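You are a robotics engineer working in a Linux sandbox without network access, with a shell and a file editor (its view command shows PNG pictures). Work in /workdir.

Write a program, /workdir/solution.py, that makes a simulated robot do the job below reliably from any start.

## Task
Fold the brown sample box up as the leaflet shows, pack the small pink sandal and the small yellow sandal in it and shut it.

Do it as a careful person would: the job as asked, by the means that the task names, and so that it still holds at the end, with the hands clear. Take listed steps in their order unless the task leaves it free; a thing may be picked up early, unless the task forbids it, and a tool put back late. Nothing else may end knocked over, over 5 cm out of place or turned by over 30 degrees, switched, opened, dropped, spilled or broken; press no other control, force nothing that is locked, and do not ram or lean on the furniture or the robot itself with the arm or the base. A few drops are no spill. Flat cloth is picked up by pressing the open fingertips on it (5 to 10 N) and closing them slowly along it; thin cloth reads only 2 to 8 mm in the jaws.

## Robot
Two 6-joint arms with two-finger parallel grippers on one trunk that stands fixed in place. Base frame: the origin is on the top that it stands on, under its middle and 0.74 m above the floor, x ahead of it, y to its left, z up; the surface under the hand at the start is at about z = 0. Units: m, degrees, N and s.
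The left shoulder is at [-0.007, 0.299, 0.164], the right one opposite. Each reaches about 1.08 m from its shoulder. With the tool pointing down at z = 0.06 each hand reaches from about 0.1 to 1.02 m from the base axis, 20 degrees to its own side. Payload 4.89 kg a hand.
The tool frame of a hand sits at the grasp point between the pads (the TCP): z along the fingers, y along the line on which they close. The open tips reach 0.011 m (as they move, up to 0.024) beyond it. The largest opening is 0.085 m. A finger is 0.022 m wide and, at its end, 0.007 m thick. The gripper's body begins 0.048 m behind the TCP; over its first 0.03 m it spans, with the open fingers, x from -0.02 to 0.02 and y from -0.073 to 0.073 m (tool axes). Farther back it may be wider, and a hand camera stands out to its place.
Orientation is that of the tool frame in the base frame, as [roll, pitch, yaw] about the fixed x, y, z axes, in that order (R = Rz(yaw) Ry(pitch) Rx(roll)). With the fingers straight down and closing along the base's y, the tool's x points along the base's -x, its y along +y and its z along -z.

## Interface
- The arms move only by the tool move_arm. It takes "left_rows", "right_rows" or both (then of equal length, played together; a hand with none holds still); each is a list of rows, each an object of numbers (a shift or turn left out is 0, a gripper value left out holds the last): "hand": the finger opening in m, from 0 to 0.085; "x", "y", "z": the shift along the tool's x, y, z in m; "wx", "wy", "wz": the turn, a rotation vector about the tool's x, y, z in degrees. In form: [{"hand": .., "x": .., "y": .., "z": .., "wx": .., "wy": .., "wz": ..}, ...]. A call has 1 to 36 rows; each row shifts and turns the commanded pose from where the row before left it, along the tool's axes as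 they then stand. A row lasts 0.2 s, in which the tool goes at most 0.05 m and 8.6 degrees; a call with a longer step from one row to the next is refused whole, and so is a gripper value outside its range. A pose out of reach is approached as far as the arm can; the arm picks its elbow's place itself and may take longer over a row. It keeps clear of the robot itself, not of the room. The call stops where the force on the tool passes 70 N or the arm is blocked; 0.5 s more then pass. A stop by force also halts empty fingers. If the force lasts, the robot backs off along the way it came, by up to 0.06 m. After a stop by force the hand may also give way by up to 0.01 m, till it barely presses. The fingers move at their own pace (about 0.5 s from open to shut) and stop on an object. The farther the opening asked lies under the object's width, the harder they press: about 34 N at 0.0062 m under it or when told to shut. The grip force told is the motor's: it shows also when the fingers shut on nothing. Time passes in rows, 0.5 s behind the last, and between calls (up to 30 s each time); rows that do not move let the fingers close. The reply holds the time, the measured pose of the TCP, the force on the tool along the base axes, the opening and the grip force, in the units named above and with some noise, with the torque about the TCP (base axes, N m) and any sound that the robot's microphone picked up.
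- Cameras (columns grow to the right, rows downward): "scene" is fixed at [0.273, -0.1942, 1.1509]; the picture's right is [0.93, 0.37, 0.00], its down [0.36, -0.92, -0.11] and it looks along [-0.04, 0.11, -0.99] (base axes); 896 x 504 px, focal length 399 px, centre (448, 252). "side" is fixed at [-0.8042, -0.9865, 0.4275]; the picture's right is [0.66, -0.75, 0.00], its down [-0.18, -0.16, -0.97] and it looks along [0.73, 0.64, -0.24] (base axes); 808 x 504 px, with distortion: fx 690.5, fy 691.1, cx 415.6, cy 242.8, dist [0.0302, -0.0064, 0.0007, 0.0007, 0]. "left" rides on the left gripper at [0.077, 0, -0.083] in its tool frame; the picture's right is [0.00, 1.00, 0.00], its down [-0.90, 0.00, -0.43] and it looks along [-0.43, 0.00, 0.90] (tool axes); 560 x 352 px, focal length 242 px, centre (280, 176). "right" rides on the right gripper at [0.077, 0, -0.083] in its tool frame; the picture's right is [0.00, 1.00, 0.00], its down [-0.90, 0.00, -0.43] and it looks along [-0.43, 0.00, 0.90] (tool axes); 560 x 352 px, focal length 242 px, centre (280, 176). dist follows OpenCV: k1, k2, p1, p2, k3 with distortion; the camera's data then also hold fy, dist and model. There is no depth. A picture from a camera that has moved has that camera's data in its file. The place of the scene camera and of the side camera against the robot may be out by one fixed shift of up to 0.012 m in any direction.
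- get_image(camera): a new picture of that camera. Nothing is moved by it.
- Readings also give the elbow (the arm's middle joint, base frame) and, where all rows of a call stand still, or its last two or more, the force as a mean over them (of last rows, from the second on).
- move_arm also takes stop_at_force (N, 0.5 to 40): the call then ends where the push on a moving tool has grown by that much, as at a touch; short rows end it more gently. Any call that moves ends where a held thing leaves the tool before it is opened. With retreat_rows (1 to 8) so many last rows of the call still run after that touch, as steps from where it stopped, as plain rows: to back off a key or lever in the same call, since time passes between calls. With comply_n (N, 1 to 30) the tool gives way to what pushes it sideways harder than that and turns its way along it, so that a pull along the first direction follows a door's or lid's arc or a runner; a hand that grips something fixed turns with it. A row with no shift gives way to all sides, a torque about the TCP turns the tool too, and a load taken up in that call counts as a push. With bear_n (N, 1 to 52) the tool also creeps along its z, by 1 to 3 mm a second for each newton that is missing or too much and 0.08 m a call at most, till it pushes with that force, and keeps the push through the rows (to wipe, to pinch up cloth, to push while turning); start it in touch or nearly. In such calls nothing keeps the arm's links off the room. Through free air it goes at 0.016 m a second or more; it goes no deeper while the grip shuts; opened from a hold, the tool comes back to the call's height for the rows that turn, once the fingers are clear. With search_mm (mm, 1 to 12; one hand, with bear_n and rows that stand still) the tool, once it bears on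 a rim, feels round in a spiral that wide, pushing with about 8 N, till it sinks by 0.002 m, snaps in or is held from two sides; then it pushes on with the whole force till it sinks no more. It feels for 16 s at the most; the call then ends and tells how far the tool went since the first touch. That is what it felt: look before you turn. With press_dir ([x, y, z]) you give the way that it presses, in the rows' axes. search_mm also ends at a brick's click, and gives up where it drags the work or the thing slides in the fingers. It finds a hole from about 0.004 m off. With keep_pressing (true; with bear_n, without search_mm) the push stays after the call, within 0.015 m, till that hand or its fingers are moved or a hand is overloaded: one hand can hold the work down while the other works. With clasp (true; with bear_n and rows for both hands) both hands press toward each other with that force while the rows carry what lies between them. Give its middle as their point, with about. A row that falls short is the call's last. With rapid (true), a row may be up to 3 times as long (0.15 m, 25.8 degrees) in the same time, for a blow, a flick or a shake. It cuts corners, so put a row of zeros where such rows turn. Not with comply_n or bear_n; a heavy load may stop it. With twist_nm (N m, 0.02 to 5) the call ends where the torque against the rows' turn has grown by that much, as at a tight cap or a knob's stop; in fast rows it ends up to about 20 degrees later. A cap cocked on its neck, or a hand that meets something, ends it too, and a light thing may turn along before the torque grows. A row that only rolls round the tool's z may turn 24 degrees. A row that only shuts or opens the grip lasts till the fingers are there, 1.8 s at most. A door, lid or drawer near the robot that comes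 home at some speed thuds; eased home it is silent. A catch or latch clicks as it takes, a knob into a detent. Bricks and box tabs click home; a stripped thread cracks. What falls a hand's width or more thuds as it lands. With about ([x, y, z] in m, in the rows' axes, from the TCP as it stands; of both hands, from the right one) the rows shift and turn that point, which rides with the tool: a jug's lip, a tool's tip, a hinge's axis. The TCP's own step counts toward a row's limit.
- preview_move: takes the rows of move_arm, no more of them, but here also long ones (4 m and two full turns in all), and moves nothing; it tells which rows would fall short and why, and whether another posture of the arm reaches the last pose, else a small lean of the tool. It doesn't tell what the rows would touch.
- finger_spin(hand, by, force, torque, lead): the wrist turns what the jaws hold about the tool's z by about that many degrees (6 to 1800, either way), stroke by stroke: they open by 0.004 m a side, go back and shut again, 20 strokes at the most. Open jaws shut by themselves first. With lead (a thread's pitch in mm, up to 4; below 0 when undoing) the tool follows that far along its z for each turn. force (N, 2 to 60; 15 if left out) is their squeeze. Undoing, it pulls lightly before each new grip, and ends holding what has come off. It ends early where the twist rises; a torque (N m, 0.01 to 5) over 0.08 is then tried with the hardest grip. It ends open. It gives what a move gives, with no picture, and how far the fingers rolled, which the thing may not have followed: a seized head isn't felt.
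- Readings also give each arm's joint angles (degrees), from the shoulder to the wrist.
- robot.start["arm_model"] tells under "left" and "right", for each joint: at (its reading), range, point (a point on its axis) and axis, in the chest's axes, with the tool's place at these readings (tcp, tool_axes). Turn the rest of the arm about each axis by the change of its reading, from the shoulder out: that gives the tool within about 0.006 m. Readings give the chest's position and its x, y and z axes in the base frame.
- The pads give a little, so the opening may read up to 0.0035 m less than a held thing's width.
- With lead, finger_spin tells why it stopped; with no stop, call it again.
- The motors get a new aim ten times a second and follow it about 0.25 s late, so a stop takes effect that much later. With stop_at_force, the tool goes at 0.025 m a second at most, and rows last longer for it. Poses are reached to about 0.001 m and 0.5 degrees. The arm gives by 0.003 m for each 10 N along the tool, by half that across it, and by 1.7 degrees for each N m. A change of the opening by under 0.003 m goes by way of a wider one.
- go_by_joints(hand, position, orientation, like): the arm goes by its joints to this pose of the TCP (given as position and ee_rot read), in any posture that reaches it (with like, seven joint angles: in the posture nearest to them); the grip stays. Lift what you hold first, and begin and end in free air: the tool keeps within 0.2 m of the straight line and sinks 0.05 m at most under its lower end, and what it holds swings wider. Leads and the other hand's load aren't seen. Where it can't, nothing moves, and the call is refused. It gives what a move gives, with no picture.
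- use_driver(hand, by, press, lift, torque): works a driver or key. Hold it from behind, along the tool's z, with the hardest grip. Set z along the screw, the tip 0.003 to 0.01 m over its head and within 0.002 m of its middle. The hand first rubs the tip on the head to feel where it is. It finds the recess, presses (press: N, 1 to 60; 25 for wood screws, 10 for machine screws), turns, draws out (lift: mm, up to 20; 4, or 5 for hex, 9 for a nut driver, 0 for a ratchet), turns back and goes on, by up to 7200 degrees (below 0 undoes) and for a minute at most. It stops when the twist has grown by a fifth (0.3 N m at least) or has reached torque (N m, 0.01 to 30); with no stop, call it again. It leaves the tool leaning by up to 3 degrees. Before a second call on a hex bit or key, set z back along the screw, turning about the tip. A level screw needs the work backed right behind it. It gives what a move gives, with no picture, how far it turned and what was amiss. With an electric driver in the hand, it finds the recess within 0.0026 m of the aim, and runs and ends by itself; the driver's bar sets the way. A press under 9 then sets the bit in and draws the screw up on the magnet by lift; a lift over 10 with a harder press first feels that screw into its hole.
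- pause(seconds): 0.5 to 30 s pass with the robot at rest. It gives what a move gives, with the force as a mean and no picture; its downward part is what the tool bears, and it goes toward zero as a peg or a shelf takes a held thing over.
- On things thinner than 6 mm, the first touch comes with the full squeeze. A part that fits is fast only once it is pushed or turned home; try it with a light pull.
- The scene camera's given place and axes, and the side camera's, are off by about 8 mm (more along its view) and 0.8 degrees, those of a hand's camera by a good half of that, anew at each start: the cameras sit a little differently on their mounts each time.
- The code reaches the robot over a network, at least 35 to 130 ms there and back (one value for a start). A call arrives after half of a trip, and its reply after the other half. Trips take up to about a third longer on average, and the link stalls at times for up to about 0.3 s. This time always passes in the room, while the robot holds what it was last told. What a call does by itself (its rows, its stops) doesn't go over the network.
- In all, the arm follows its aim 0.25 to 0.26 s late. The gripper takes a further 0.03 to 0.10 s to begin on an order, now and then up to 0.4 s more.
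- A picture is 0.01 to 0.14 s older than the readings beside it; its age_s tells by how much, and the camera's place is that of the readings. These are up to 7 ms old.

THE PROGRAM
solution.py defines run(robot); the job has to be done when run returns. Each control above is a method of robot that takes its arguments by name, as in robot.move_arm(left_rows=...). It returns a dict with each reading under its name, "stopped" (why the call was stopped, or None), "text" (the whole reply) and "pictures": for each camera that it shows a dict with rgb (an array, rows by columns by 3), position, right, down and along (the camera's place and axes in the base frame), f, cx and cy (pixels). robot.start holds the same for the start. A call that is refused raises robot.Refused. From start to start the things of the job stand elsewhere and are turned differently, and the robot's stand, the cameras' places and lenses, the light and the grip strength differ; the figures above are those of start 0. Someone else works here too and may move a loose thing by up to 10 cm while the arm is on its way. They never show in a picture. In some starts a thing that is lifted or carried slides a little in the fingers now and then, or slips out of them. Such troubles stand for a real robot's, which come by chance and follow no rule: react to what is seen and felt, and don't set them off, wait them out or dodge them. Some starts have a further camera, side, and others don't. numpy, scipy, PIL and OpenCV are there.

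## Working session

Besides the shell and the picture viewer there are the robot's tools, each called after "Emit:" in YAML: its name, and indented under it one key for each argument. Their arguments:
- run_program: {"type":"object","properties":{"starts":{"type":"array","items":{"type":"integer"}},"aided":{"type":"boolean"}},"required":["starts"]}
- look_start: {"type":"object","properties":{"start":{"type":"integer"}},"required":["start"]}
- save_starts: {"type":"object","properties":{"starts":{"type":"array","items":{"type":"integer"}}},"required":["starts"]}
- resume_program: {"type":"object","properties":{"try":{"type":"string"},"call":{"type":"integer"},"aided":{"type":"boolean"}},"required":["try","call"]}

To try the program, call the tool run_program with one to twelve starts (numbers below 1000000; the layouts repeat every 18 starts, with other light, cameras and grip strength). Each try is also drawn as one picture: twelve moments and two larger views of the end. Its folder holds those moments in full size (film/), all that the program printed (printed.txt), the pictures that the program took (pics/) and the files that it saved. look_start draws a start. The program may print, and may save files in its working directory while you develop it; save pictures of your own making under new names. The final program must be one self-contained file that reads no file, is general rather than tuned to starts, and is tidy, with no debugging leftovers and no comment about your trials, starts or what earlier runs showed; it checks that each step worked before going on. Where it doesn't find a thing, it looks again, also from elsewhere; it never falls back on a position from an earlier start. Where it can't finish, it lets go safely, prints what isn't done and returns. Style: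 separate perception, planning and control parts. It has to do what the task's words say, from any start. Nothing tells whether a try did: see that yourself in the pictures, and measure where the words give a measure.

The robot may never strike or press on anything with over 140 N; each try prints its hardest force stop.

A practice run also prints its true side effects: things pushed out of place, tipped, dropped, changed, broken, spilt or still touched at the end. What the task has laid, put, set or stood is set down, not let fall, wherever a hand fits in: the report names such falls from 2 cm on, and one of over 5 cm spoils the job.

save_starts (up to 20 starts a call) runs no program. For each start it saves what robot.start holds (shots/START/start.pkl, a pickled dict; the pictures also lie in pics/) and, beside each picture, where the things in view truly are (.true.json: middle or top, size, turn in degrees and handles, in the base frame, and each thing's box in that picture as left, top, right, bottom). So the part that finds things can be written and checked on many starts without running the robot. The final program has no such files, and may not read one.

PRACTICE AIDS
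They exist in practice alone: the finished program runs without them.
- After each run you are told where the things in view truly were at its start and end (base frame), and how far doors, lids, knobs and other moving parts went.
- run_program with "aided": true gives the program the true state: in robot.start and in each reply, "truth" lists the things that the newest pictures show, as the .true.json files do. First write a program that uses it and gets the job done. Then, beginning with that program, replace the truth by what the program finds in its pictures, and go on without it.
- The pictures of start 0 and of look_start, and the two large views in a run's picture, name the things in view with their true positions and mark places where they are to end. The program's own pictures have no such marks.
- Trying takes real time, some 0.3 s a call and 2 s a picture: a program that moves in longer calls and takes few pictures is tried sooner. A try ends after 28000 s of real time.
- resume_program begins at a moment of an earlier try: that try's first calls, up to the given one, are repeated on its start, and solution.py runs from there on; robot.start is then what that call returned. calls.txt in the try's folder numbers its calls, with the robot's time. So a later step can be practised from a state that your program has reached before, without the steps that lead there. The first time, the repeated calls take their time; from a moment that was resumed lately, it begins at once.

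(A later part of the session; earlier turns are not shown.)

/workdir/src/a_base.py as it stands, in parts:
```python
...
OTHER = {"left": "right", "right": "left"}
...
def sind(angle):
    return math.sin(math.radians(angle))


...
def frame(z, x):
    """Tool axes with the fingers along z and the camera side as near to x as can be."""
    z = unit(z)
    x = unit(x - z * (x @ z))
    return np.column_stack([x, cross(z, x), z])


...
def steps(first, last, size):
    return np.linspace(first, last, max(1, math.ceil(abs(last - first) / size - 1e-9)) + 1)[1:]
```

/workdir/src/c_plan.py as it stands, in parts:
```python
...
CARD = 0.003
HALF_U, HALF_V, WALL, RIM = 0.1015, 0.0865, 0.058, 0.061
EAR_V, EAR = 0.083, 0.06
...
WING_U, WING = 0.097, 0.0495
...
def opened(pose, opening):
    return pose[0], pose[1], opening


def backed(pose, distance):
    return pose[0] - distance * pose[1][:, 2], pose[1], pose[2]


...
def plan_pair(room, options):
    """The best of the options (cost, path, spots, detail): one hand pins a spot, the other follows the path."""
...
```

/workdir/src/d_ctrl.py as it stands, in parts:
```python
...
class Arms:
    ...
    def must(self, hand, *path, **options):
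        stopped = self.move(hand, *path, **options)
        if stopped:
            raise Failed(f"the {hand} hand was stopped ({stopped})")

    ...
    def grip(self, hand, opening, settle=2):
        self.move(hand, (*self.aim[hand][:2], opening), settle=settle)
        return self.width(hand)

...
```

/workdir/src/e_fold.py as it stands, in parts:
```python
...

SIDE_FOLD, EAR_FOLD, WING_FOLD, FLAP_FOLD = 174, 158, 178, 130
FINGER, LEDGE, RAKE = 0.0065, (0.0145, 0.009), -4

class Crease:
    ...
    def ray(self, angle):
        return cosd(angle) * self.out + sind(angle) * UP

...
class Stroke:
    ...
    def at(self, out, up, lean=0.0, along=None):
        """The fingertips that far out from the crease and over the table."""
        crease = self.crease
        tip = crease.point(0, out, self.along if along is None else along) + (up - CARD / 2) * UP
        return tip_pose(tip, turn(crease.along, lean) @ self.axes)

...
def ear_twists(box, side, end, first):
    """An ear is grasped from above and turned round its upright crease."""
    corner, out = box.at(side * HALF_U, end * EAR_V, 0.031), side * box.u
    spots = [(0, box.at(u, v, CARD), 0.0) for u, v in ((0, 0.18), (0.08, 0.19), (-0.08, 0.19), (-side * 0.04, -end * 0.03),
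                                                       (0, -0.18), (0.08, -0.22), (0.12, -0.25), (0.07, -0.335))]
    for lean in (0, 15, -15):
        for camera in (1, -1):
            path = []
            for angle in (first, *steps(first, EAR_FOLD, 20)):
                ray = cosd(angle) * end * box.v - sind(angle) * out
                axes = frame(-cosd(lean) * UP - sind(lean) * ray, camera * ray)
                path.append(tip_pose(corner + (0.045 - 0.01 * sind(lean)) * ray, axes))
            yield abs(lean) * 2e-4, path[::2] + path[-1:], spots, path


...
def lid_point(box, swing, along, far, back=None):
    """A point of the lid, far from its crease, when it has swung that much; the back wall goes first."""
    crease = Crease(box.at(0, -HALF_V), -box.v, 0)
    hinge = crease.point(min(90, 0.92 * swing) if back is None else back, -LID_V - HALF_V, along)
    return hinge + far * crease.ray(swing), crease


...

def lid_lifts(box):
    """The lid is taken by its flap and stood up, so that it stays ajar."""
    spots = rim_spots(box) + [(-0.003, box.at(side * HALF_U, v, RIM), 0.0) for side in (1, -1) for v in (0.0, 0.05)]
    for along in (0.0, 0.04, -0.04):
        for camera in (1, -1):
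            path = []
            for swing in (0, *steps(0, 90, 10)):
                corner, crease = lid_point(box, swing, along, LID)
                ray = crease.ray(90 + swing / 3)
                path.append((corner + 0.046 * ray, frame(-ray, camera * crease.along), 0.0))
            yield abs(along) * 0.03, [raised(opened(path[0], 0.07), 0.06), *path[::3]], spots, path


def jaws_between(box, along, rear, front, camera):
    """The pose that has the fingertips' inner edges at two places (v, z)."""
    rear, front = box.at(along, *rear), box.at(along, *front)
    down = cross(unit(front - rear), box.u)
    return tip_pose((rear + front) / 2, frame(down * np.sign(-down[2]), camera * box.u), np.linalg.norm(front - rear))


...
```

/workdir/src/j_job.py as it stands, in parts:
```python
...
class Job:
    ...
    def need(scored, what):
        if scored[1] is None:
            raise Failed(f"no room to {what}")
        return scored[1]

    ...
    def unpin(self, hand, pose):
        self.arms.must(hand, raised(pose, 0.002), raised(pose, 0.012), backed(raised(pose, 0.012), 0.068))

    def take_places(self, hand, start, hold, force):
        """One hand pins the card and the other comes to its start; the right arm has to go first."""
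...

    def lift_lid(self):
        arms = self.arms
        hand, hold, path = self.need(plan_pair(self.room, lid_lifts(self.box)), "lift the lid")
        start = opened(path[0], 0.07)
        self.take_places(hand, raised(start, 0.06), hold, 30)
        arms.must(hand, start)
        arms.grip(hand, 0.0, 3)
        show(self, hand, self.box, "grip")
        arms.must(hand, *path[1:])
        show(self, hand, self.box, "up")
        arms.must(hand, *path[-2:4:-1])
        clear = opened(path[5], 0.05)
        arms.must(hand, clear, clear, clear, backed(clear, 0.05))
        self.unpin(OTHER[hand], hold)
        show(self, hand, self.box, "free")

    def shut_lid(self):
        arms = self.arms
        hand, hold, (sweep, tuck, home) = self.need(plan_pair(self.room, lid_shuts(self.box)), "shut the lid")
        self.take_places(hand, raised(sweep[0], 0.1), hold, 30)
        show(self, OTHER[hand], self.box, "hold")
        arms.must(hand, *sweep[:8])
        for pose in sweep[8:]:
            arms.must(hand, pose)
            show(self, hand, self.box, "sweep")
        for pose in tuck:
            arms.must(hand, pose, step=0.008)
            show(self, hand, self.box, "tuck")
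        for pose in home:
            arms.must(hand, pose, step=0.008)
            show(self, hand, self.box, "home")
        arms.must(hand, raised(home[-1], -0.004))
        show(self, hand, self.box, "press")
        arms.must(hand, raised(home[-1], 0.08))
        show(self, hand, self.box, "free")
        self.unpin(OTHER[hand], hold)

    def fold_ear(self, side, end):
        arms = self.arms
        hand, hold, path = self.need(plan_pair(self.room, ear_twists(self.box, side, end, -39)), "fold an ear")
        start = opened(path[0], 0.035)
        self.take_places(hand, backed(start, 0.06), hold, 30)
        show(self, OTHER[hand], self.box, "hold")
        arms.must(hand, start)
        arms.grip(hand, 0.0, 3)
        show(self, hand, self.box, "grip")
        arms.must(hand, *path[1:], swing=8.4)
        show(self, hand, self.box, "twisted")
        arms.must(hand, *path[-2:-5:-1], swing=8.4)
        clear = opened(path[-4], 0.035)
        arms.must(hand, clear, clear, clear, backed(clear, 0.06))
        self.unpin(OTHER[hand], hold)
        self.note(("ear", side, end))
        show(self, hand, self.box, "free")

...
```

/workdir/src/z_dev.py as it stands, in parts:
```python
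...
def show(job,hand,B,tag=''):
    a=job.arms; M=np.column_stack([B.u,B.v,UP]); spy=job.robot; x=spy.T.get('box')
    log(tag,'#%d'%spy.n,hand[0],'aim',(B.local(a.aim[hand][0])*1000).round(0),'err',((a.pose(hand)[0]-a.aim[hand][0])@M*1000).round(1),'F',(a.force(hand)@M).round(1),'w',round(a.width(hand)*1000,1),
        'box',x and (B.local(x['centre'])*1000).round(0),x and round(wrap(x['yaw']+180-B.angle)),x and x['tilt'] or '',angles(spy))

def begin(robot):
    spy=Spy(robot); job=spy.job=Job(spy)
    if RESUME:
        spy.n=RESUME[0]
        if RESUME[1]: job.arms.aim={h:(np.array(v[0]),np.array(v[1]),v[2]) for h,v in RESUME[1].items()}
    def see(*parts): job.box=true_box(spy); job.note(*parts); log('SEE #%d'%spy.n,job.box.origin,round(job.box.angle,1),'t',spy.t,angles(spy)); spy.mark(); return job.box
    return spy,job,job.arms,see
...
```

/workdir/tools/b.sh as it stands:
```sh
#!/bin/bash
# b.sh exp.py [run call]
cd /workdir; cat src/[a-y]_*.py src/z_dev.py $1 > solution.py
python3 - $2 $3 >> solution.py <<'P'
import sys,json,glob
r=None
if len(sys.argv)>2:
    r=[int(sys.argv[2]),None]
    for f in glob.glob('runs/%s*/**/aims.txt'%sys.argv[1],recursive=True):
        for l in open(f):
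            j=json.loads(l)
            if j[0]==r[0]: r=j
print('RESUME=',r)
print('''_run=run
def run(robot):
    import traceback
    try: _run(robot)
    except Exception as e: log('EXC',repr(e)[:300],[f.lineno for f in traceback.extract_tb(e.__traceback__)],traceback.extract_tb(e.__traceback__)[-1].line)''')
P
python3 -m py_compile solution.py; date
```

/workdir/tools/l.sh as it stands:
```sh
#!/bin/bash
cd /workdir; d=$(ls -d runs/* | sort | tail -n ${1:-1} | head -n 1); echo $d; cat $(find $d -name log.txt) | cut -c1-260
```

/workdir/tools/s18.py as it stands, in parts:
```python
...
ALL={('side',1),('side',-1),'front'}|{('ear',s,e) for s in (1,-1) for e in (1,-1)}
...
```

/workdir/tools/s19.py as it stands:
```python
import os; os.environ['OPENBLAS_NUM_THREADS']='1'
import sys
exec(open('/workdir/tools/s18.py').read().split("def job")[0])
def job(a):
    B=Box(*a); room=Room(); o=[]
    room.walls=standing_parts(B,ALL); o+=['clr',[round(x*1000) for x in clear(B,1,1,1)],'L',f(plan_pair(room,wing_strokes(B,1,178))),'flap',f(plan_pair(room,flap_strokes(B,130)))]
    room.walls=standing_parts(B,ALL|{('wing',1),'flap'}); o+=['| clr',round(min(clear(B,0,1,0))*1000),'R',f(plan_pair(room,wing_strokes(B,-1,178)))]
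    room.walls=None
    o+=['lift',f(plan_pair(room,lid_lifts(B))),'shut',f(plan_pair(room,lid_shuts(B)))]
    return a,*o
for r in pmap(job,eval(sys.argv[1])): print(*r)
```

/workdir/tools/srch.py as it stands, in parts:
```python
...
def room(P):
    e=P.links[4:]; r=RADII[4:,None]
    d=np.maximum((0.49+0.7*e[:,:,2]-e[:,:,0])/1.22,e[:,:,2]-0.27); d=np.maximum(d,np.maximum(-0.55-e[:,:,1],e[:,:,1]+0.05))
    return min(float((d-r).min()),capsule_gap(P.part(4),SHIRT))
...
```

```bash
cd /workdir; tools/l.sh
```

```text
runs/053_start0
SEE #206 [ 0.154 -0.195  0.   ] 65.0 t 0 iw=100 lbe=80 llw=92 ls=90 lf=68 rbe=79 rlw=94 rs=89 wt=79
shut #210 l aim [102.   0.  52.] err [-1.5 -1.7 -1.4] F [-0.4  0.   1.9] w 2.8 box [-1.  0.  2.] 0  fw=90 iw=100 lbe=80 llw=92 ls=90 rbe=79 rfe=90 rs=89 wt=79
there #211 l aim [102.   0.  52.] err [ 1.9 -2.3 -1.2] F [-0.2  0.  -0.4] w 2.8 box [ 2. -0.  2.] 0  fw=90 iw=100 lbe=80 llw=92 ls=90 rbe=79 rfe=90 rs=89 wt=79
free #212 l aim [118.   0. 122.] err [-0.1 -2.8 -0.1] F [-0.6 -0.7 -0.1] w 69.8 box [ 2. -0.  2.] 0  fw=90 iw=100 lbe=80 llw=92 ls=90 rbe=79 rfe=90 rs=89 wt=79
SEE #212 [ 0.187 -0.154  0.   ] 37.7 t 486.9 fw=90 iw=100 lbe=80 llw=92 ls=90 rbe=79 rfe=90 rs=89 wt=79
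grip #220 r aim [ -40. -308.   48.] err [-1.3  1.   0.2] F [-1.6 -7.   0. ] w 3.3 box [-1.  1.  2.] 0  fw=90 iw=100 lbe=80 llw=92 ls=91 lf=91 rfe=90 rlw=93 wt=79
up #221 r aim [-40. -71. 262.] err [1.6 2.9 1.5] F [ 1.8 -1.9 -2.7] w 3.5 box [-11.  11.  13.] -7 7 bw=50 fw=90 iw=102 lbe=86 llw=92 ls=88 lid=46 lf=25 rfe=90 rlw=93 rs=88 wt=77
free #224 r aim [ -40. -204.  260.] err [0.5 2.  0.7] F [-0.4  0.   0.4] w 50.5 box [-2.  9.  2.] -4  bw=13 fw=90 iw=102 lbe=81 llw=92 ls=89 lid=22 lf=54 rfe=90 rlw=93 rs=88 wt=77
SEE #224 [ 0.18  -0.148  0.   ] 34.0 t 510.3 bw=13 fw=90 iw=102 lbe=81 llw=92 ls=89 lid=22 lf=54 rfe=90 rlw=93 rs=88 wt=77
hold #229 r aim [-96.  89.  76.] err [1.2 0.8 7.9] F [-8.  -2.2 28.7] w 0.0 box [0. 0. 2.] -1  bw=13 fw=90 iw=95 llw=92 ls=89 lid=22 lf=54 rbe=80 rfe=90 rlw=93 rs=89 wt=84
sweep #231 l aim [  30. -110.  219.] err [-0.9  2.9 -1. ] F [ 0.3 -0.3  0.8] w 0.0 box [1. 1. 2.] 0  bw=22 fw=90 iw=94 lbe=81 llw=92 lid=74 lf=66 rbe=80 rfe=90 rlw=93 rs=89 wt=85
sweep #232 l aim [ 30. -85. 216.] err [-1.5  1.  -2.4] F [-1.5 -0.9  1. ] w 0.0 box [1. 1. 2.] 0  bw=22 fw=90 iw=94 lbe=81 llw=92 lid=80 lf=68 rbe=81 rfe=90 rlw=93 rs=89 wt=85
sweep #233 l aim [ 30. -65. 208.] err [-2.2  0.8 -2.8] F [0.1 0.2 1.4] w 0.0 box [1. 0. 2.] 0  bw=22 fw=90 iw=94 lbe=81 llw=92 lid=84 lf=75 rbe=81 rfe=90 rlw=93 rs=89 wt=85
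sweep #234 l aim [ 30. -49. 198.] err [-0.4  1.6 -2.5] F [1.  0.1 1.2] w 0.0 box [1. 0. 2.] 0  fw=90 iw=94 lbe=81 llw=92 ls=89 lid=82 lf=88 rbe=81 rfe=90 rlw=93 rs=89 wt=85
sweep #235 l aim [ 30. -33. 188.] err [-0.6  2.8 -2.8] F [-0.7  0.1  0.2] w 0.0 box [1. 0. 2.] 0  bw=6 fw=90 iw=94 lbe=81 llw=92 ls=89 lid=31 rbe=80 rfe=90 rlw=93 rs=89 wt=85
sweep #236 l aim [ 30. -19. 176.] err [-0.6  1.3 -1.8] F [0.5 0.6 0.5] w 0.0 box [1. 0. 2.] 0  bw=6 fw=90 iw=94 lbe=81 llw=92 ls=89 lid=31 rbe=80 rfe=90 rlw=93 rs=89 wt=85
sweep #237 l aim [ 30.  -5. 166.] err [-0.   2.7 -0.9] F [-0.3 -0.4  0.1] w 0.0 box [1. 0. 2.] 0  bw=6 fw=90 iw=94 lbe=81 llw=92 ls=89 lid=31 rbe=80 rfe=90 rlw=93 rs=89 wt=85
sweep #238 l aim [ 30.   8. 155.] err [-1.5  2.5 -1.6] F [0.1 0.  0.4] w 0.0 box [1. 0. 2.] 0  bw=6 fw=90 iw=94 lbe=81 llw=92 ls=89 lid=31 rbe=80 rfe=90 rlw=93 rs=89 wt=85
tuck #239 l aim [ 30.  12. 129.] err [ 0.   1.  -1.6] F [-0.3  0.7 -0.1] w 0.0 box [1. 0. 2.] 0  bw=6 fw=90 iw=94 lbe=81 llw=92 ls=89 lid=31 rbe=80 rfe=90 rlw=93 rs=89 wt=85
tuck #240 l aim [ 30.  31. 137.] err [-1.3  2.  -1.7] F [ 0.3  0.6 -0.5] w 40.2 box [1. 0. 2.] 0  bw=6 fw=90 iw=94 lbe=81 llw=92 ls=89 lid=31 rbe=80 rfe=90 rlw=93 rs=89 wt=85
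tuck #241 l aim [ 30.  56. 138.] err [-0.7  1.4 -3.2] F [-0.4 -0.1  0.5] w 85.3 box [2. 1. 2.] 0  bw=6 fw=90 iw=94 lbe=81 llw=92 ls=89 lid=31 rbe=80 rfe=90 rs=89 wt=85
tuck #242 l aim [ 30.  67. 114.] err [-0.9  1.2 -3.8] F [0.5 0.2 0. ] w 85.3 box [2. 1. 2.] 0  bw=6 fw=90 iw=94 lbe=81 llw=92 ls=89 lid=31 rbe=80 rfe=90 rs=89 wt=85
tuck #243 l aim [ 30.  62. 118.] err [-1.2  1.3 -2.3] F [ 0.4  0.7 -0.2] w 72.4 box [2. 1. 2.] 0  bw=6 fw=90 iw=94 lbe=81 llw=92 ls=89 lid=31 rbe=80 rfe=90 rs=89 wt=85
tuck #244 l aim [ 30.  58. 119.] err [-0.5  1.5 -1.7] F [ 0.   0.2 -0.1] w 61.1 box [2. 1. 2.] 0  bw=6 fw=90 iw=94 lbe=81 llw=92 ls=89 lid=31 rbe=80 rfe=90 rs=89 wt=85
tuck #245 l aim [ 30.  54. 120.] err [-0.7  0.5 -2.5] F [0.5 0.5 0.4] w 48.7 box [2. 1. 2.] 0  bw=6 fw=90 iw=94 lbe=81 llw=92 ls=89 lid=31 rbe=80 rfe=90 rs=89 wt=85
tuck #246 l aim [ 30.  58. 108.] err [-0.2  1.  -2.3] F [-0.  -0.2  0. ] w 47.2 box [2. 1. 2.] 0  bw=6 fw=90 iw=94 lbe=81 llw=92 ls=89 lid=31 rbe=80 rfe=90 rs=89 wt=85
tuck #247 l aim [30. 60. 98.] err [-0.6  2.  -2.7] F [0.8 0.3 0.2] w 47.2 box [2. 1. 2.] 0  bw=6 fw=90 iw=94 lbe=81 llw=92 ls=89 lid=31 rbe=80 rfe=90 rs=89 wt=85
home #248 l aim [ 30.  62. 102.] err [-0.6  1.5 -2.6] F [-1.  -0.1  0.8] w 58.9 box [2. 1. 2.] -1  bw=6 fw=90 iw=94 lbe=81 llw=92 ls=89 lid=31 rbe=80 rfe=90 rs=89 wt=85
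home #249 l aim [ 30.  54. 113.] err [-1.   1.3 -1.7] F [-0.8 -0.6  0.1] w 60.0 box [2. 1. 2.] -1  bw=6 fw=90 iw=94 lbe=81 llw=92 ls=89 lid=31 rbe=80 rfe=90 rs=89 wt=85
home #250 l aim [ 30.  36. 113.] err [-1.2 -0.7 -3.4] F [-0.1 -1.1 -0.2] w 25.0 box [2. 1. 2.] -1  bw=6 fw=90 iw=94 lbe=81 llw=92 ls=89 lid=31 rbe=80 rfe=90 rlw=93 rs=89 wt=85
home #251 l aim [30. 46. 85.] err [-0.4  0.9 -4.2] F [ 0.5  0.5 -0.6] w 25.0 box [2. 1. 2.] -1  bw=6 fw=90 iw=94 lbe=81 llw=92 ls=89 lid=31 rbe=80 rfe=90 rs=89 wt=85
press #252 l aim [30. 46. 81.] err [-0.2  0.5 -2.9] F [-0.5  0.1  0.7] w 25.0 box [2. 1. 2.] -1  bw=6 fw=90 iw=94 lbe=81 llw=92 ls=89 lid=31 rbe=80 rfe=90 rs=89 wt=85
free #253 l aim [ 30.  46. 165.] err [-1.   2.5 -2.4] F [ 0.4 -0.  -0.3] w 25.0 box [2. 1. 2.] -1  bw=6 fw=90 iw=94 lbe=81 llw=92 ls=89 lid=31 rbe=80 rfe=90 rlw=93 rs=89 wt=85
SEE #254 [ 0.181 -0.147  0.   ] 34.0 t 547.6 bw=7 fw=90 iw=94 lbe=81 llw=92 ls=89 lid=31 rbe=80 rfe=90 rlw=93 rs=89 wt=85
```

View /workdir/runs/053_start0/film.png

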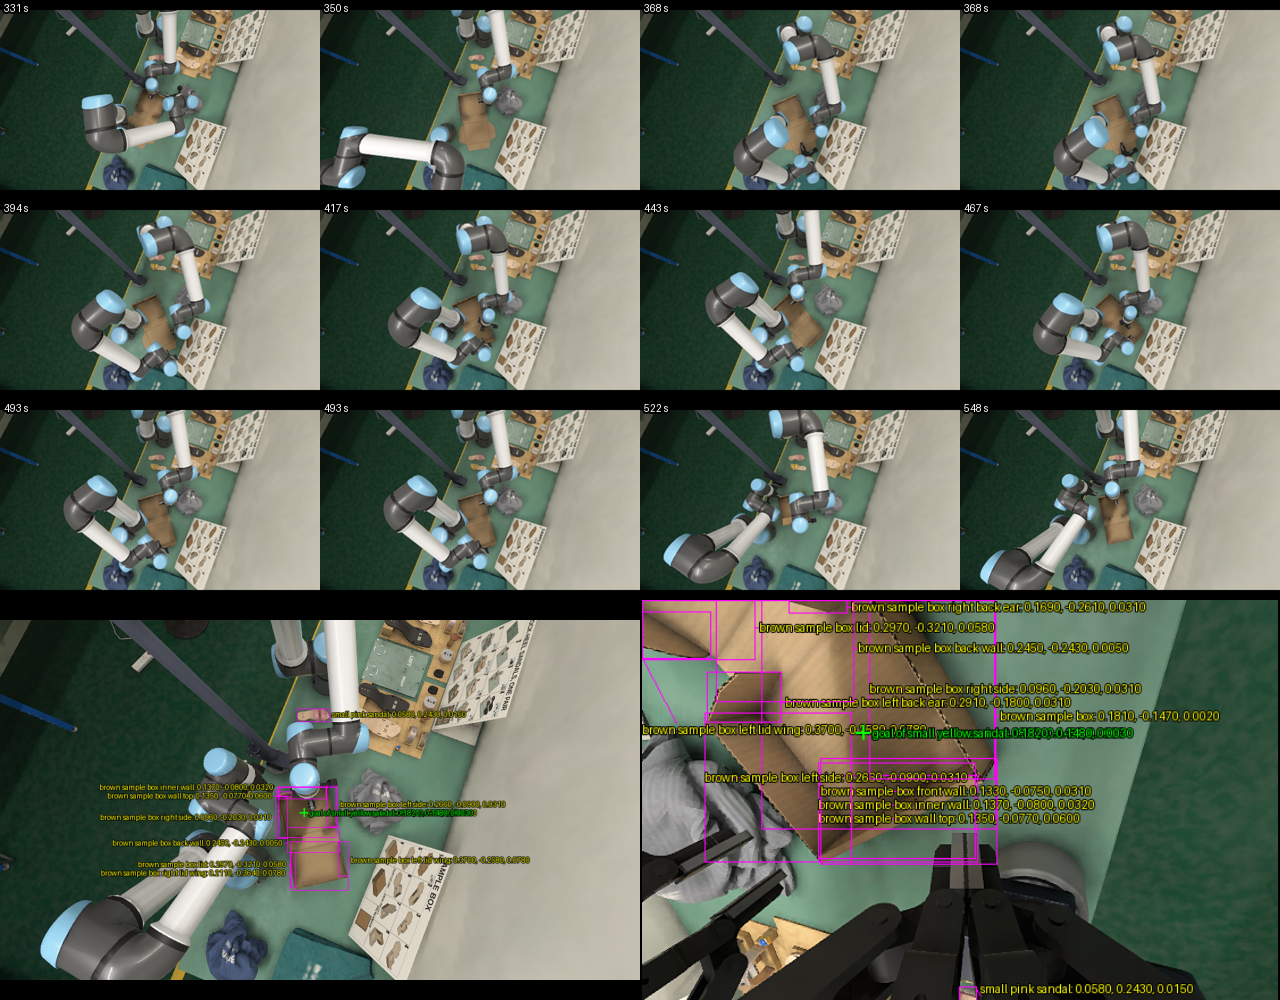

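```bash
cd /workdir; python3 - <<'E'
import re
p='src/e_fold.py'; s=open(p).read()
a=s.index('def lid_lifts'); b=s.index('def jaws_between')
s=s[:a]+'''def lid_lifts(box):
    """The lid is taken by a wing and stood up with the back wall, so that both stay ajar."""
    spots = [(0, box.at(u, v, CARD), 0.0) for u in (0.0, 0.05, -0.05) for v in (-0.02, 0.02)]
    for side in (1, -1):
        for first, last in ((55, 145), (55, 125), (70, 135)):
            for camera in (1, -1):
                path = []
                for swing in (0, *steps(0, 90, 7.5)):
                    point, crease = lid_point(box, swing, side * WING_U, 0.1, 0.97 * swing)
                    lean = first + (last - first) * swing / 90
                    path.append((point + 0.033 * crease.ray(swing + 90), frame(-crease.ray(lean), camera * crease.ray(lean + 90)), 0.0))
                yield (90 - last + first) * 1e-4 + (camera < 0) * 0.004, [backed(opened(path[0], 0.04), 0.06), *path[::4]], spots, path


'''+s[b:]
open(p,'w').write(s)
p='src/j_job.py'; s=open(p).read()
a=s.index('    def lift_lid'); b=s.index('    def shut_lid')
s=s[:a]+'''    def lift_lid(self):
        arms = self.arms
        hand, hold, path = self.need(plan_pair(self.room, lid_lifts(self.box)), "lift the lid")
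        start = opened(path[0], 0.04)
        self.take_places(hand, backed(start, 0.06), hold, 40)
        show(self, OTHER[hand], self.box, "hold")
        arms.must(hand, start)
        arms.grip(hand, 0.0, 3)
        show(self, hand, self.box, "grip")
        for i in range(1, len(path), 2):
            arms.must(hand, *path[i:i + 2])
            show(self, hand, self.box, "up")
        arms.must(hand, *path[-2:4:-1])
        clear = opened(path[5], 0.04)
        arms.must(hand, clear, clear, clear, backed(clear, 0.06))
        self.unpin(OTHER[hand], hold)
        show(self, hand, self.box, "free")

'''+s[b:]
open(p,'w').write(s)
E
python3 tools/s19.py "[(0.187,-0.154,37.7),(0.2,-0.135,28),(0.16,-0.19,45),(0.155,-0.195,65)]"
cat > exp/x14.py <<'E'
def run(robot):
    spy,job,a,see=begin(robot); box=see(*ALL,'front',('wing',1),('wing',-1),'flap')
    job.lift_lid(); see()
    job.room.walls=None
    job.shut_lid(); see()
E
tools/b.sh exp/x14.py 053 212
```

```text
(0.187, -0.154, 37.7) clr [47, 89, 39, 25, 35] L  27l flap  23r | clr 39 R   -  lift  21l shut  18l
(0.2, -0.135, 28) clr [30, 66, 16, 39, 32] L  27l flap  25r | clr 16 R   -  lift  21r shut  28l
(0.16, -0.19, 45) clr [84, 100, 35, 31, 21] L  27l flap  22r | clr 28 R   -  lift  16l shut  21l
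(0.155, -0.195, 65) clr [6, 75, 46, -12, 73] L  13l flap  12r | clr 22 R  17r lift  15l shut   9l
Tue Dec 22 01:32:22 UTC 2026
```

Emit:
resume_program:
  try: "053_start0"
  call: 212
  aided: true

```text
start 0: the program ran to its end; ended at 563 s after 48 calls; force stops 0; side effects: none; picture: runs/054_start0/film.png
truly, at the start (base frame, m): brown sample box middle [0.153, -0.208, 0.002], turned -178.0 degrees; small pink sandal middle [0.058, 0.243, 0.015], turned 25.0 degrees; brown sample box inside top [0.153, -0.21, 0.003], turned -178.0 degrees; small yellow sandal middle [0.193, 0.066, 0.015], turned -149.0 degrees; box leaflet middle [0.609, -0.33, 0.133], turned -93.0 degrees; grey t-shirt middle [0.43, -0.019, 0.047]; folded teal t-shirt middle [0.467, -0.724, 0.029], turned -89.0 degrees; folded teal t-shirt middle [0.484, -0.719, 0.009], turned -91.0 degrees; brown sample box left lid wing middle [0.28, -0.434, 0.002], turned to 0.0 degrees (shut 90.0, open 0.0); jewel stud middle [0.438, 0.234, 0.022], turned 0.0 degrees; brown sample box left back ear middle [0.287, -0.317, 0.002], turned to 0.0 degrees (shut 90.0, open 0.0); low glitter strap middle [0.524, 0.302, 0.025], turned 0.0 degrees; tall silver strap middle [0.47, 0.302, 0.034], turned 0.0 degrees; brown sample box left front ear middle [0.28, -0.092, 0.002], turned to -0.0 degrees (shut 90.0, open 0.0)
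truly, at the end (base frame, m): brown sample box middle [0.182, -0.156, 0.002], turned -140.0 degrees; small pink sandal middle [0.058, 0.243, 0.015], turned 25.0 degrees; brown sample box inside top [0.183, -0.157, 0.003], turned -140.0 degrees; small yellow sandal middle [0.103, 0.168, 0.015], turned -169.0 degrees; brown sample box wall top middle [0.129, -0.092, 0.06], turned to 76.8 degrees (shut 90.0, open 0.0); brown sample box inner wall middle [0.132, -0.095, 0.033], turned to 102.3 degrees (shut 90.0, open 0.0); brown sample box front wall middle [0.127, -0.089, 0.031], turned to 89.7 degrees (shut 90.0, open 0.0); brown sample box left side middle [0.261, -0.091, 0.031], turned to 88.5 degrees (shut 90.0, open 0.0); brown sample box right side middle [0.103, -0.221, 0.031], turned to 88.5 degrees (shut 90.0, open 0.0); brown sample box left back ear middle [0.295, -0.177, 0.031], turned to 80.6 degrees (shut 90.0, open 0.0); brown sample box right back ear middle [0.182, -0.271, 0.031], turned to 79.7 degrees (shut 90.0, open 0.0); brown sample box back wall middle [0.255, -0.245, 0.009], turned to 15.1 degrees (shut 90.0, open 0.0); brown sample box left lid wing middle [0.395, -0.261, 0.065], turned to 89.1 degrees (shut 90.0, open 0.0); brown sample box lid middle [0.322, -0.326, 0.043], turned to 3.6 degrees (shut 90.0, open 0.0); grey t-shirt middle [0.43, -0.019, 0.047]; brown sample box right lid wing middle [0.246, -0.384, 0.065], turned to 93.4 degrees (shut 90.0, open 0.0)
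truly, parts that move: brown sample box left lid wing turns from 90 (shut) to 0 (open) degrees: 0 at the start, 0 to 92.5 on the way, 89.1 at the end; brown sample box left back ear turns from 90 (shut) to 0 (open) degrees: 0 at the start, 0 to 88.5 on the way, 80.6 at the end; brown sample box left front ear turns from 90 (shut) to 0 (open) degrees: -0 at the start, -0 to -0 on the way, -0 at the end; brown sample box right lid wing turns from 90 (shut) to 0 (open) degrees: 93.5 at the start, 93.4 to 107.7 on the way, 93.4 at the end; brown sample box back wall turns from 90 (shut) to 0 (open) degrees: -0.1 at the start, -0.1 to 76.8 on the way, 15.1 at the end; brown sample box lid turns from 90 (shut) to 0 (open) degrees: 0 at the start, -3.4 to 24.2 on the way, 3.6 at the end; brown sample box lid flap turns from 90 (shut) to 0 (open) degrees: 68.1 at the start, -14.9 to 68.1 on the way, 10.9 at the end; brown sample box left side turns from 90 (shut) to 0 (open) degrees: 90.1 at the start, 88.3 to 90.1 on the way, 88.5 at the end
```

```bash
cd /workdir; tools/l.sh
```

```text
runs/054_start0
SEE #212 [ 0.187 -0.154  0.   ] 37.7 t 0 fw=90 iw=100 lbe=80 llw=92 ls=90 rlw=93 rs=89 wt=79
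hold #219 r aim [-51. -13.  14.] err [ 1.8 -0.6 13.3] F [-8.4 -0.9 44. ] w 0.0 box [0. 0. 1.] 0  fw=90 iw=100 lbe=80 llw=92 ls=90 lf=68 rlw=93 rs=89 wt=79
grip #221 l aim [  97. -245.   34.] err [ 0.8  0.5 -0.4] F [ 2.4  0.3 -0.4] w 2.4 box [0. 0. 1.] 0  fw=90 iw=100 lbe=80 llw=90 ls=90 lf=68 rlw=93 rs=89 wt=79
up #222 l aim [  97. -231.   74.] err [ 1.1 -0.8 -0.2] F [ 1.9 -4.9 -2.9] w 2.4 box [0. 0. 1.] 0  bw=17 fw=90 iw=100 lbe=80 llw=90 ls=90 lid=-3 lf=68 rlw=93 rs=89 wt=79
up #223 l aim [  97. -208.  109.] err [ 1.  -1.2 -1.1] F [ 4.4 -3.8 -3.5] w 2.4 box [1. 1. 1.] 0  bw=24 fw=90 iw=100 lbe=81 llw=90 ls=89 lid=9 lf=68 rlw=93 rs=88 wt=79
up #224 l aim [  97. -176.  136.] err [ 1.1  0.5 -2.9] F [ 5.8 -3.9  0.3] w 2.4 box [1. 1. 1.] 0  bw=29 fw=90 iw=102 lbe=82 llw=90 ls=88 lid=24 lf=68 rlw=93 rs=88 wt=77
up #225 l aim [  97. -139.  154.] err [ 0.4 -1.5  1.5] F [10.2 -5.9  3.2] w 3.1 box [1. 1. 1.] 0  bw=51 fw=90 iw=102 lbe=86 llw=91 ls=88 lid=14 lf=68 rlw=93 rs=88 wt=77
  NOTE #226 ['the right forearm leant on something, up to 14 N'] [([0.3292, -0.1741, 0.1634], [25.8, -2.7, 4.0], [-0.05, -0.09, 0.55])]
up #226 l aim [ 97. -98. 163.] err [ 3.3 -4.9  0.9] F [ 18.8 -17.9   4. ] w 3.1 box [-3.  6.  1.] 3  bw=64 fw=90 iw=102 lbe=87 llw=89 ls=88 lid=9 lf=59 rlw=93 rs=88 wt=77
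  NOTE #227 ['the right forearm leant on something, up to 18 N'] [([0.3036, -0.1406, 0.1655], [25.9, -2.9, 14.0], [-0.33, -0.33, 0.56])]
up #227 l aim [ 97. -56. 160.] err [ 3.5 -4.4  5.6] F [ 18.7 -18.1  14. ] w 3.1 box [-7. 10.  1.] 6  bw=77 fw=90 iw=102 lbe=88 llw=86 ls=88 lid=5 lf=-15 rlw=108 rs=88 wt=77
  NOTE #228 ['the right forearm leant on something, up to 13 N'] [([0.381, -0.2443, 0.1198], [-1.9, 6.3, -2.0], [0.39, 0.39, 0.16])]
free #230 l aim [  97. -185.  183.] err [-1.3  1.2 -1.2] F [-0.4  0.   0.4] w 40.0 box [-4.  3.  2.] 1  bw=20 fw=90 iw=102 lbe=81 llw=89 ls=88 lid=6 lf=11 rlw=94 rs=88 wt=77
SEE #230 [ 0.182 -0.154  0.   ] 39.0 t 523.8 bw=20 fw=90 iw=102 lbe=81 llw=89 ls=88 lid=6 lf=11 rlw=94 rs=88 wt=77
hold #235 r aim [-96.  89.  73.] err [ 0.   1.6 10.7] F [-3.5  1.7 26.6] w 0.0 box [0. 0. 2.] 0  bw=20 fw=90 iw=102 lbe=81 llw=89 ls=88 lid=6 lf=11 rlw=94 rs=88 wt=77
sweep #237 l aim [  30. -110.  219.] err [1.1 2.5 0.4] F [-0.4  0.2 -1.7] w 0.1 box [0. 0. 2.] 0  bw=15 fw=90 iw=102 lbe=81 llw=89 ls=88 lid=4 lf=11 rlw=94 rs=88 wt=77
sweep #238 l aim [ 30. -85. 216.] err [-1.   1.7  0.3] F [-0.2  0.7  0. ] w 0.1 box [0. 0. 2.] 0  bw=15 fw=90 iw=102 lbe=81 llw=89 ls=88 lid=4 lf=11 rlw=94 rs=88 wt=77
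sweep #239 l aim [ 30. -65. 208.] err [0.8 2.  0.2] F [ 0.2 -0.1  0.2] w 0.1 box [0. 0. 2.] 0  bw=15 fw=90 iw=102 lbe=81 llw=89 ls=88 lid=4 lf=11 rlw=94 rs=88 wt=77
sweep #240 l aim [ 30. -49. 198.] err [-1.2  2.5 -0.7] F [-0.1 -0.9  0.8] w 0.1 box [0. 0. 2.] 0  bw=15 fw=90 iw=102 lbe=81 llw=89 ls=88 lid=4 lf=11 rlw=94 rs=88 wt=77
sweep #241 l aim [ 30. -33. 188.] err [-0.4  3.1 -0.7] F [ 0.5  0.5 -0.2] w 0.1 box [0. 0. 2.] 0  bw=15 fw=90 iw=102 lbe=81 llw=89 ls=88 lid=4 lf=11 rlw=94 rs=88 wt=77
sweep #242 l aim [ 30. -19. 176.] err [-0.   2.1  0.2] F [-0.3 -0.8 -0.2] w 0.1 box [0. 0. 2.] 0  bw=15 fw=90 iw=102 lbe=81 llw=89 ls=88 lid=4 lf=11 rlw=94 rs=88 wt=77
sweep #243 l aim [ 30.  -5. 166.] err [ 0.5  2.1 -0.2] F [ 0.7 -0.3 -0.8] w 0.1 box [0. 0. 2.] 0  bw=15 fw=90 iw=102 lbe=81 llw=89 ls=88 lid=4 lf=11 rlw=94 rs=88 wt=77
sweep #244 l aim [ 30.   8. 155.] err [0.5 0.8 1. ] F [-0.1 -1.1 -0.4] w 0.1 box [0. 0. 2.] 0  bw=15 fw=90 iw=102 lbe=81 llw=89 ls=88 lid=4 lf=11 rlw=94 rs=88 wt=77
tuck #245 l aim [ 30.  12. 129.] err [-0.4  0.1  0.8] F [ 1.  -0.2  1.1] w 0.1 box [0. 0. 2.] 0  bw=15 fw=90 iw=102 lbe=81 llw=89 ls=88 lid=4 lf=11 rlw=94 rs=88 wt=77
tuck #246 l aim [ 30.  31. 137.] err [-0.2  0.5 -1.1] F [-1.   0.3 -0.7] w 40.0 box [0. 0. 2.] 0  bw=15 fw=90 iw=102 lbe=81 llw=89 ls=88 lid=4 rlw=94 rs=88 wt=77
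tuck #247 l aim [ 30.  56. 138.] err [ 0.5  0.4 -1.7] F [-0.2  0.2 -0.7] w 85.3 box [0. 0. 2.] 0  bw=15 fw=90 iw=102 lbe=81 llw=89 ls=88 lid=4 rlw=94 rs=88 wt=77
tuck #248 l aim [ 30.  67. 114.] err [-0.7  0.3 -1.4] F [ 0.1 -1.  -0.4] w 85.3 box [0. 0. 2.] 0  bw=15 fw=90 iw=102 lbe=81 llw=89 ls=88 lid=4 rlw=94 rs=88 wt=77
tuck #249 l aim [ 30.  62. 118.] err [-0.2  1.2 -0.6] F [-0.3 -0.   0.1] w 72.3 box [0. 0. 2.] 0  bw=15 fw=90 iw=102 lbe=81 llw=89 ls=88 lid=4 rlw=94 rs=88 wt=77
tuck #250 l aim [ 30.  58. 119.] err [-0.3  1.3 -0.8] F [ 0.1 -0.2  0.1] w 61.0 box [0. 0. 2.] 0  bw=15 fw=90 iw=102 lbe=81 llw=89 ls=88 lid=4 rlw=94 rs=88 wt=77
tuck #251 l aim [ 30.  54. 120.] err [-0.2  0.6 -0.7] F [ 0.6 -0.2  0.4] w 48.3 box [0. 0. 2.] 0  bw=15 fw=90 iw=102 lbe=81 llw=89 ls=88 lid=4 rlw=94 rs=88 wt=77
tuck #252 l aim [ 30.  58. 108.] err [ 0.   1.3 -1. ] F [-0.3 -0.2  0.2] w 47.6 box [0. 0. 2.] 0  bw=15 fw=90 iw=102 lbe=81 llw=89 ls=88 lid=4 rlw=94 rs=88 wt=77
tuck #253 l aim [30. 60. 98.] err [-0.3  1.3 -0.7] F [-0.7  0.1  0.1] w 46.0 box [0. 0. 2.] 0  bw=15 fw=90 iw=102 lbe=81 llw=89 ls=88 lid=4 rlw=94 rs=88 wt=77
home #254 l aim [ 30.  62. 102.] err [-0.7  1.3 -0.5] F [ 0.2  0.5 -0.4] w 59.1 box [0. 0. 2.] 0  bw=15 fw=90 iw=102 lbe=81 llw=89 ls=88 lid=4 rlw=94 rs=88 wt=77
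home #255 l aim [ 30.  54. 113.] err [-0.6  1.6 -0.3] F [-0.2  0.5 -0.4] w 60.5 box [0. 0. 2.] 0  bw=15 fw=90 iw=102 lbe=81 llw=89 ls=88 lid=4 rlw=94 rs=88 wt=77
home #256 l aim [ 30.  36. 113.] err [-0.  -0.1  0.4] F [ 0.3 -0.4  0.3] w 25.1 box [0. 0. 2.] 0  bw=15 fw=90 iw=102 lbe=81 llw=89 ls=88 lid=4 rlw=94 rs=88 wt=77
home #257 l aim [30. 46. 85.] err [ 0.1  0.4 -0.2] F [0.7 0.5 0.2] w 25.1 box [ 1. -1.  2.] 0  bw=15 fw=90 iw=102 lbe=81 llw=89 ls=88 lid=4 rlw=94 rs=88 wt=77
press #258 l aim [30. 46. 81.] err [ 0.  -0.  -0.6] F [ 0.7 -0.1 -0.2] w 25.1 box [ 1. -1.  2.] 0  bw=15 fw=90 iw=102 lbe=81 llw=89 ls=88 lid=4 rlw=94 rs=88 wt=77
free #259 l aim [ 30.  46. 165.] err [ 0.3 -0.  -0.5] F [ 0.8  0.7 -0.1] w 25.1 box [ 1. -1.  2.] 0  bw=15 fw=90 iw=102 lbe=81 llw=89 ls=88 lid=4 rlw=94 rs=88 wt=77
SEE #260 [ 0.182 -0.156  0.   ] 40.0 t 563.1 bw=15 fw=90 iw=102 lbe=81 llw=89 ls=88 lid=4 rlw=93 rs=88 wt=77
```

```bash
cd /workdir; grep -h -B2 -A1 "twisted" runs/04[5-8]*/log.txt | cut -c1-220; grep -n "SEE" runs/048*/log.txt | cut -c1-150
```

```text
hold #69 r aim [  80. -220.   16.] err [ 1.2 -0.5 10.7] F [-6.6  7.2 34.4] w 0.0 box [ 1. -0.  2.] 0  lbe=-39 lfe=-39 ls=86
grip #71 l aim [130. 118.  55.] err [0.4 0.5 0.1] F [ 2.6 -4.4 -0.8] w 3.2 box [ 1. -0.  3.] 0 1 bw=-3 fw=1 lbe=-39 lfe=-38 ls=89 lid=2
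twisted #72 l aim [85. 41. 55.] err [-1.  -0.3  0.9] F [ 1.2 -2.8 -0.5] w 3.2 box [ 0. -1.  2.] 1  fw=1 lbe=-39 lfe=157 ls=90 rs=88
free #75 l aim [ 57.  76. 115.] err [-1.3 -0.7 -0.3] F [ 0.3  0.1 -1.2] w 34.6 box [ 0. -1.  2.] 1  bw=-1 lbe=-39 lfe=80 ls=86 rfe=-40 rs=88
--
hold #81 l aim [ 80. 190.  16.] err [-1.6 -0.5 10.4] F [ 1.9  7.9 29.7] w 0.0 box [0. 0. 2.] 0  bw=-1 lbe=-39 lfe=80 ls=86 rfe=-40
grip #83 r aim [ 130. -118.   55.] err [ 0.1 -1.   1.9] F [0.1 1.6 0.8] w 2.9 box [0. 0. 3.] 0 1 bw=1 fw=-4 iw=2 lbe=-39 lfe=80 ls=89 rfe=-40 wt=1
twisted #84 r aim [ 85. -41.  55.] err [-0.4 -1.   2.9] F [-1.8 -0.8  7.9] w 3.6 box [ 1. -0.  2.] 0  lbe=157 lfe=80 ls=91 rs=88
free #87 r aim [ 57. -76. 115.] err [ 0.6  1.5 -0.5] F [ 0.4 -0.2  0.2] w 34.7 box [ 1. -0.  2.] 0  lbe=81 lfe=80 ls=87 rbe=-40 rs=88
--
hold #92 l aim [ 80. 190.  15.] err [-1.9 -3.2 11.3] F [ 2.1  5.  27.9] w 0.0 box [0. 0. 2.] 0  lbe=81 lfe=80 ls=87 rbe=-40 rfe=-40 rs=88
grip #94 r aim [-130.  118.   55.] err [ 0.  -0.1 -1.3] F [-0.7  0.5  0.5] w 3.2 box [0. 0. 3.] 0 1 bw=-1 fw=1 lfe=80 ls=87 rbe=-40 rfe=-39 rs=89
twisted #95 r aim [-85.  41.  55.] err [1.2 1.1 0.5] F [-1.4  5.2  2.2] w 3.2 box [-0. -1.  2.] 0  fw=-2 iw=1 lbe=81 lfe=80 ls=87 rbe=-40 rfe=156 rs=91
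free #98 r aim [-57.  76. 115.] err [-0.2 -3.2  0.5] F [0.2 0.7 0.2] w 34.8 box [ 0. -1.  2.] 0  fw=-1 lbe=81 lfe=80 ls=87 rbe=-40 rfe=80 rs=86
--
hold #109 r aim [  80. -344.   15.] err [3.3 1.4 8.3] F [-1.9  8.4 36.2] w 0.0 box [0. 0. 2.] 0  lbe=80 ls=87 rbe=-40 rfe=80 rs=88
grip #111 l aim [-128. -115.   54.] err [-0.8 -0.1  1.5] F [ 1.3 -1.5 -0.7] w 2.9 box [0. 0. 2.] 0  lbe=80 ls=87 rbe=-39 rfe=80 rs=89
twisted #112 l aim [-86. -45.  54.] err [ 1.4 -1.8  1.9] F [ 6.  -4.6  7. ] w 3.6 box [0. 0. 2.] 0  lbe=80 lfe=80 ls=87 rbe=155 rfe=80 rs=89
free #115 l aim [-76. -79. 112.] err [-0.7  1.5 -1.6] F [ 0.5 -0.3 -0.5] w 35.0 box [ 0. -1.  2.] 0  lbe=80 lfe=80 ls=87 rbe=80 rfe=80 rs=87
1:SEE #41 [ 0.204 -0.11   0.   ] 34.5 t 0 lbe=-39 lfe=-39 ls=87
10:SEE #57 [ 0.207 -0.109  0.   ] 36.1 t 127.6 lbe=-39 lfe=-39 ls=87 rbe=-40 rfe=-40 rs=88
14:SEE #63 [ 0.198 -0.133  0.   ] 28.3 t 144.4 lbe=-39 lfe=-39 ls=86 rbe=-40 rfe=-40 rs=88
19:SEE #75 [ 0.199 -0.134  0.   ] 28.6 t 175.2 bw=-1 lbe=-39 lfe=80 ls=86 rfe=-40 rs=88
24:SEE #87 [ 0.2   -0.134  0.   ] 28.9 t 209.9 lbe=81 lfe=80 ls=87 rbe=-40 rs=88
29:SEE #98 [ 0.201 -0.135  0.   ] 29.3 t 233.6 fw=-1 lbe=81 lfe=80 ls=87 rbe=-40 rfe=80 rs=86
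33:SEE #104 [ 0.161 -0.131  0.   ] -3.9 t 251.6 lbe=80 lfe=80 ls=87 rbe=-40 rfe=80 rs=88
38:SEE #115 [ 0.161 -0.132  0.   ] -3.8 t 276.5 lbe=80 lfe=80 ls=87 rbe=80 rfe=80 rs=87
62:SEE #145 [ 0.163 -0.134  0.   ] -3.3 t 324.5 iw=50 lbe=80 lfe=80 ls=87 rbe=80 rfe=80 rs=87
```

```bash
cd /workdir; python3 - <<'E'
p='src/e_fold.py'; s=open(p).read()
s=s.replace("corner, out = box.at(side * HALF_U, end * EAR_V, 0.031), side * box.u","corner, out = box.at(side * HALF_U, end * EAR_V, EAR_GRIP[1]), side * box.u")
s=s.replace("corner + (0.045 - 0.01 * sind(lean)) * ray","corner + (EAR_GRIP[0] - 0.01 * sind(lean)) * ray")
s=s.replace("FINGER, LEDGE, RAKE =","EAR_GRIP = (0.053, 0.034)\nFINGER, LEDGE, RAKE =")
s=s.replace("174, 158, 178, 130","174, 167, 178, 130")
open(p,'w').write(s)
p='src/j_job.py'; s=open(p).read()
s=s.replace("def fold_ear(self, side, end):","def fold_ear(self, side, end, first=-39):").replace("ear_twists(self.box, side, end, -39)","ear_twists(self.box, side, end, first)")
open(p,'w').write(s)
E
cat > exp/x15.py <<'E'
def run(robot):
    global EAR_GRIP, EAR_FOLD
    spy,job,a,see=begin(robot); box=see(*ALL)
    job.fold_ear(-1,-1,80); see()
    EAR_GRIP,EAR_FOLD=(0.056,0.04),171
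    job.fold_ear(1,-1,80); see()
E
tools/b.sh exp/x15.py 048 115
```

```text
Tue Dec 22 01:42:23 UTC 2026
```

Emit:
resume_program:
  try: "048_start0"
  call: 115
  aided: true

```text
start 0: the program ran to its end; ended at 329 s after 23 calls; force stops 0; side effects: none; picture: runs/055_start0/film.png
truly, at the start (base frame, m): brown sample box middle [0.153, -0.208, 0.002], turned -178.0 degrees; small pink sandal middle [0.058, 0.243, 0.015], turned 25.0 degrees; brown sample box inside top [0.153, -0.21, 0.003], turned -178.0 degrees; small yellow sandal middle [0.193, 0.066, 0.015], turned -149.0 degrees; box leaflet middle [0.609, -0.33, 0.133], turned -93.0 degrees; grey t-shirt middle [0.43, -0.019, 0.047]; folded teal t-shirt middle [0.467, -0.724, 0.029], turned -89.0 degrees; folded teal t-shirt middle [0.484, -0.719, 0.009], turned -91.0 degrees; brown sample box left lid wing middle [0.28, -0.434, 0.002], turned to 0.0 degrees (shut 90.0, open 0.0); jewel stud middle [0.438, 0.234, 0.022], turned 0.0 degrees; brown sample box left back ear middle [0.287, -0.317, 0.002], turned to 0.0 degrees (shut 90.0, open 0.0); low glitter strap middle [0.524, 0.302, 0.025], turned 0.0 degrees; tall silver strap middle [0.47, 0.302, 0.034], turned 0.0 degrees; brown sample box left front ear middle [0.28, -0.092, 0.002], turned to -0.0 degrees (shut 90.0, open 0.0)
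truly, at the end (base frame, m): brown sample box middle [0.163, -0.135, 0.002], turned 177.0 degrees; small pink sandal middle [0.058, 0.243, 0.015], turned 25.0 degrees; brown sample box inside top [0.163, -0.137, 0.003], turned 177.0 degrees; small yellow sandal middle [0.103, 0.168, 0.015], turned -169.0 degrees; brown sample box left back ear middle [0.232, -0.224, 0.033], turned to 87.7 degrees (shut 90.0, open 0.0); brown sample box inner wall middle [0.173, 0.045, 0.002], turned to 0.5 degrees (shut 90.0, open 0.0); brown sample box wall top middle [0.171, 0.013, 0.002], turned to -0.5 degrees (shut 90.0, open 0.0); brown sample box left side middle [0.266, -0.141, 0.031], turned to 86.0 degrees (shut 90.0, open 0.0); brown sample box front wall middle [0.169, -0.02, 0.002], turned to 0.0 degrees (shut 90.0, open 0.0); brown sample box right front ear middle [0.092, -0.043, 0.034], turned to 79.8 degrees (shut 90.0, open 0.0); brown sample box left front ear middle [0.242, -0.051, 0.033], turned to 79.9 degrees (shut 90.0, open 0.0); brown sample box back wall middle [0.156, -0.251, 0.002], turned to -0.1 degrees (shut 90.0, open 0.0); brown sample box right back ear middle [0.082, -0.216, 0.034], turned to 86.5 degrees (shut 90.0, open 0.0); brown sample box right side middle [0.058, -0.129, 0.031], turned to 83.1 degrees (shut 90.0, open 0.0); bent shank middle [0.257, 0.212, 0.035], turned 0.0 degrees; brown sample box lid middle [0.15, -0.361, 0.002], turned to 0.1 degrees (shut 90.0, open 0.0)
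truly, parts that move: brown sample box left lid wing turns from 90 (shut) to 0 (open) degrees: 0 at the start, 0 to 0.4 on the way, 0.4 at the end; brown sample box left back ear turns from 90 (shut) to 0 (open) degrees: 0 at the start, 0 to 162.1 on the way, 87.7 at the end; brown sample box left front ear turns from 90 (shut) to 0 (open) degrees: -0 at the start, -0 to 80 on the way, 79.9 at the end; brown sample box right back ear turns from 90 (shut) to 0 (open) degrees: 79.7 at the start, 79.7 to 160.4 on the way, 86.5 at the end; brown sample box right side turns from 90 (shut) to 0 (open) degrees: 86.6 at the start, 83.1 to 87.8 on the way, 83.1 at the end; brown sample box back wall turns from 90 (shut) to 0 (open) degrees: -0 at the start, -1.3 to 1.5 on the way, -0.1 at the end; brown sample box lid flap turns from 90 (shut) to 0 (open) degrees: -0 at the start, -0.2 to -0 on the way, 0 at the end; brown sample box right front ear turns from 90 (shut) to 0 (open) degrees: 79.9 at the start, 79.8 to 79.9 on the way, 79.8 at the end
```

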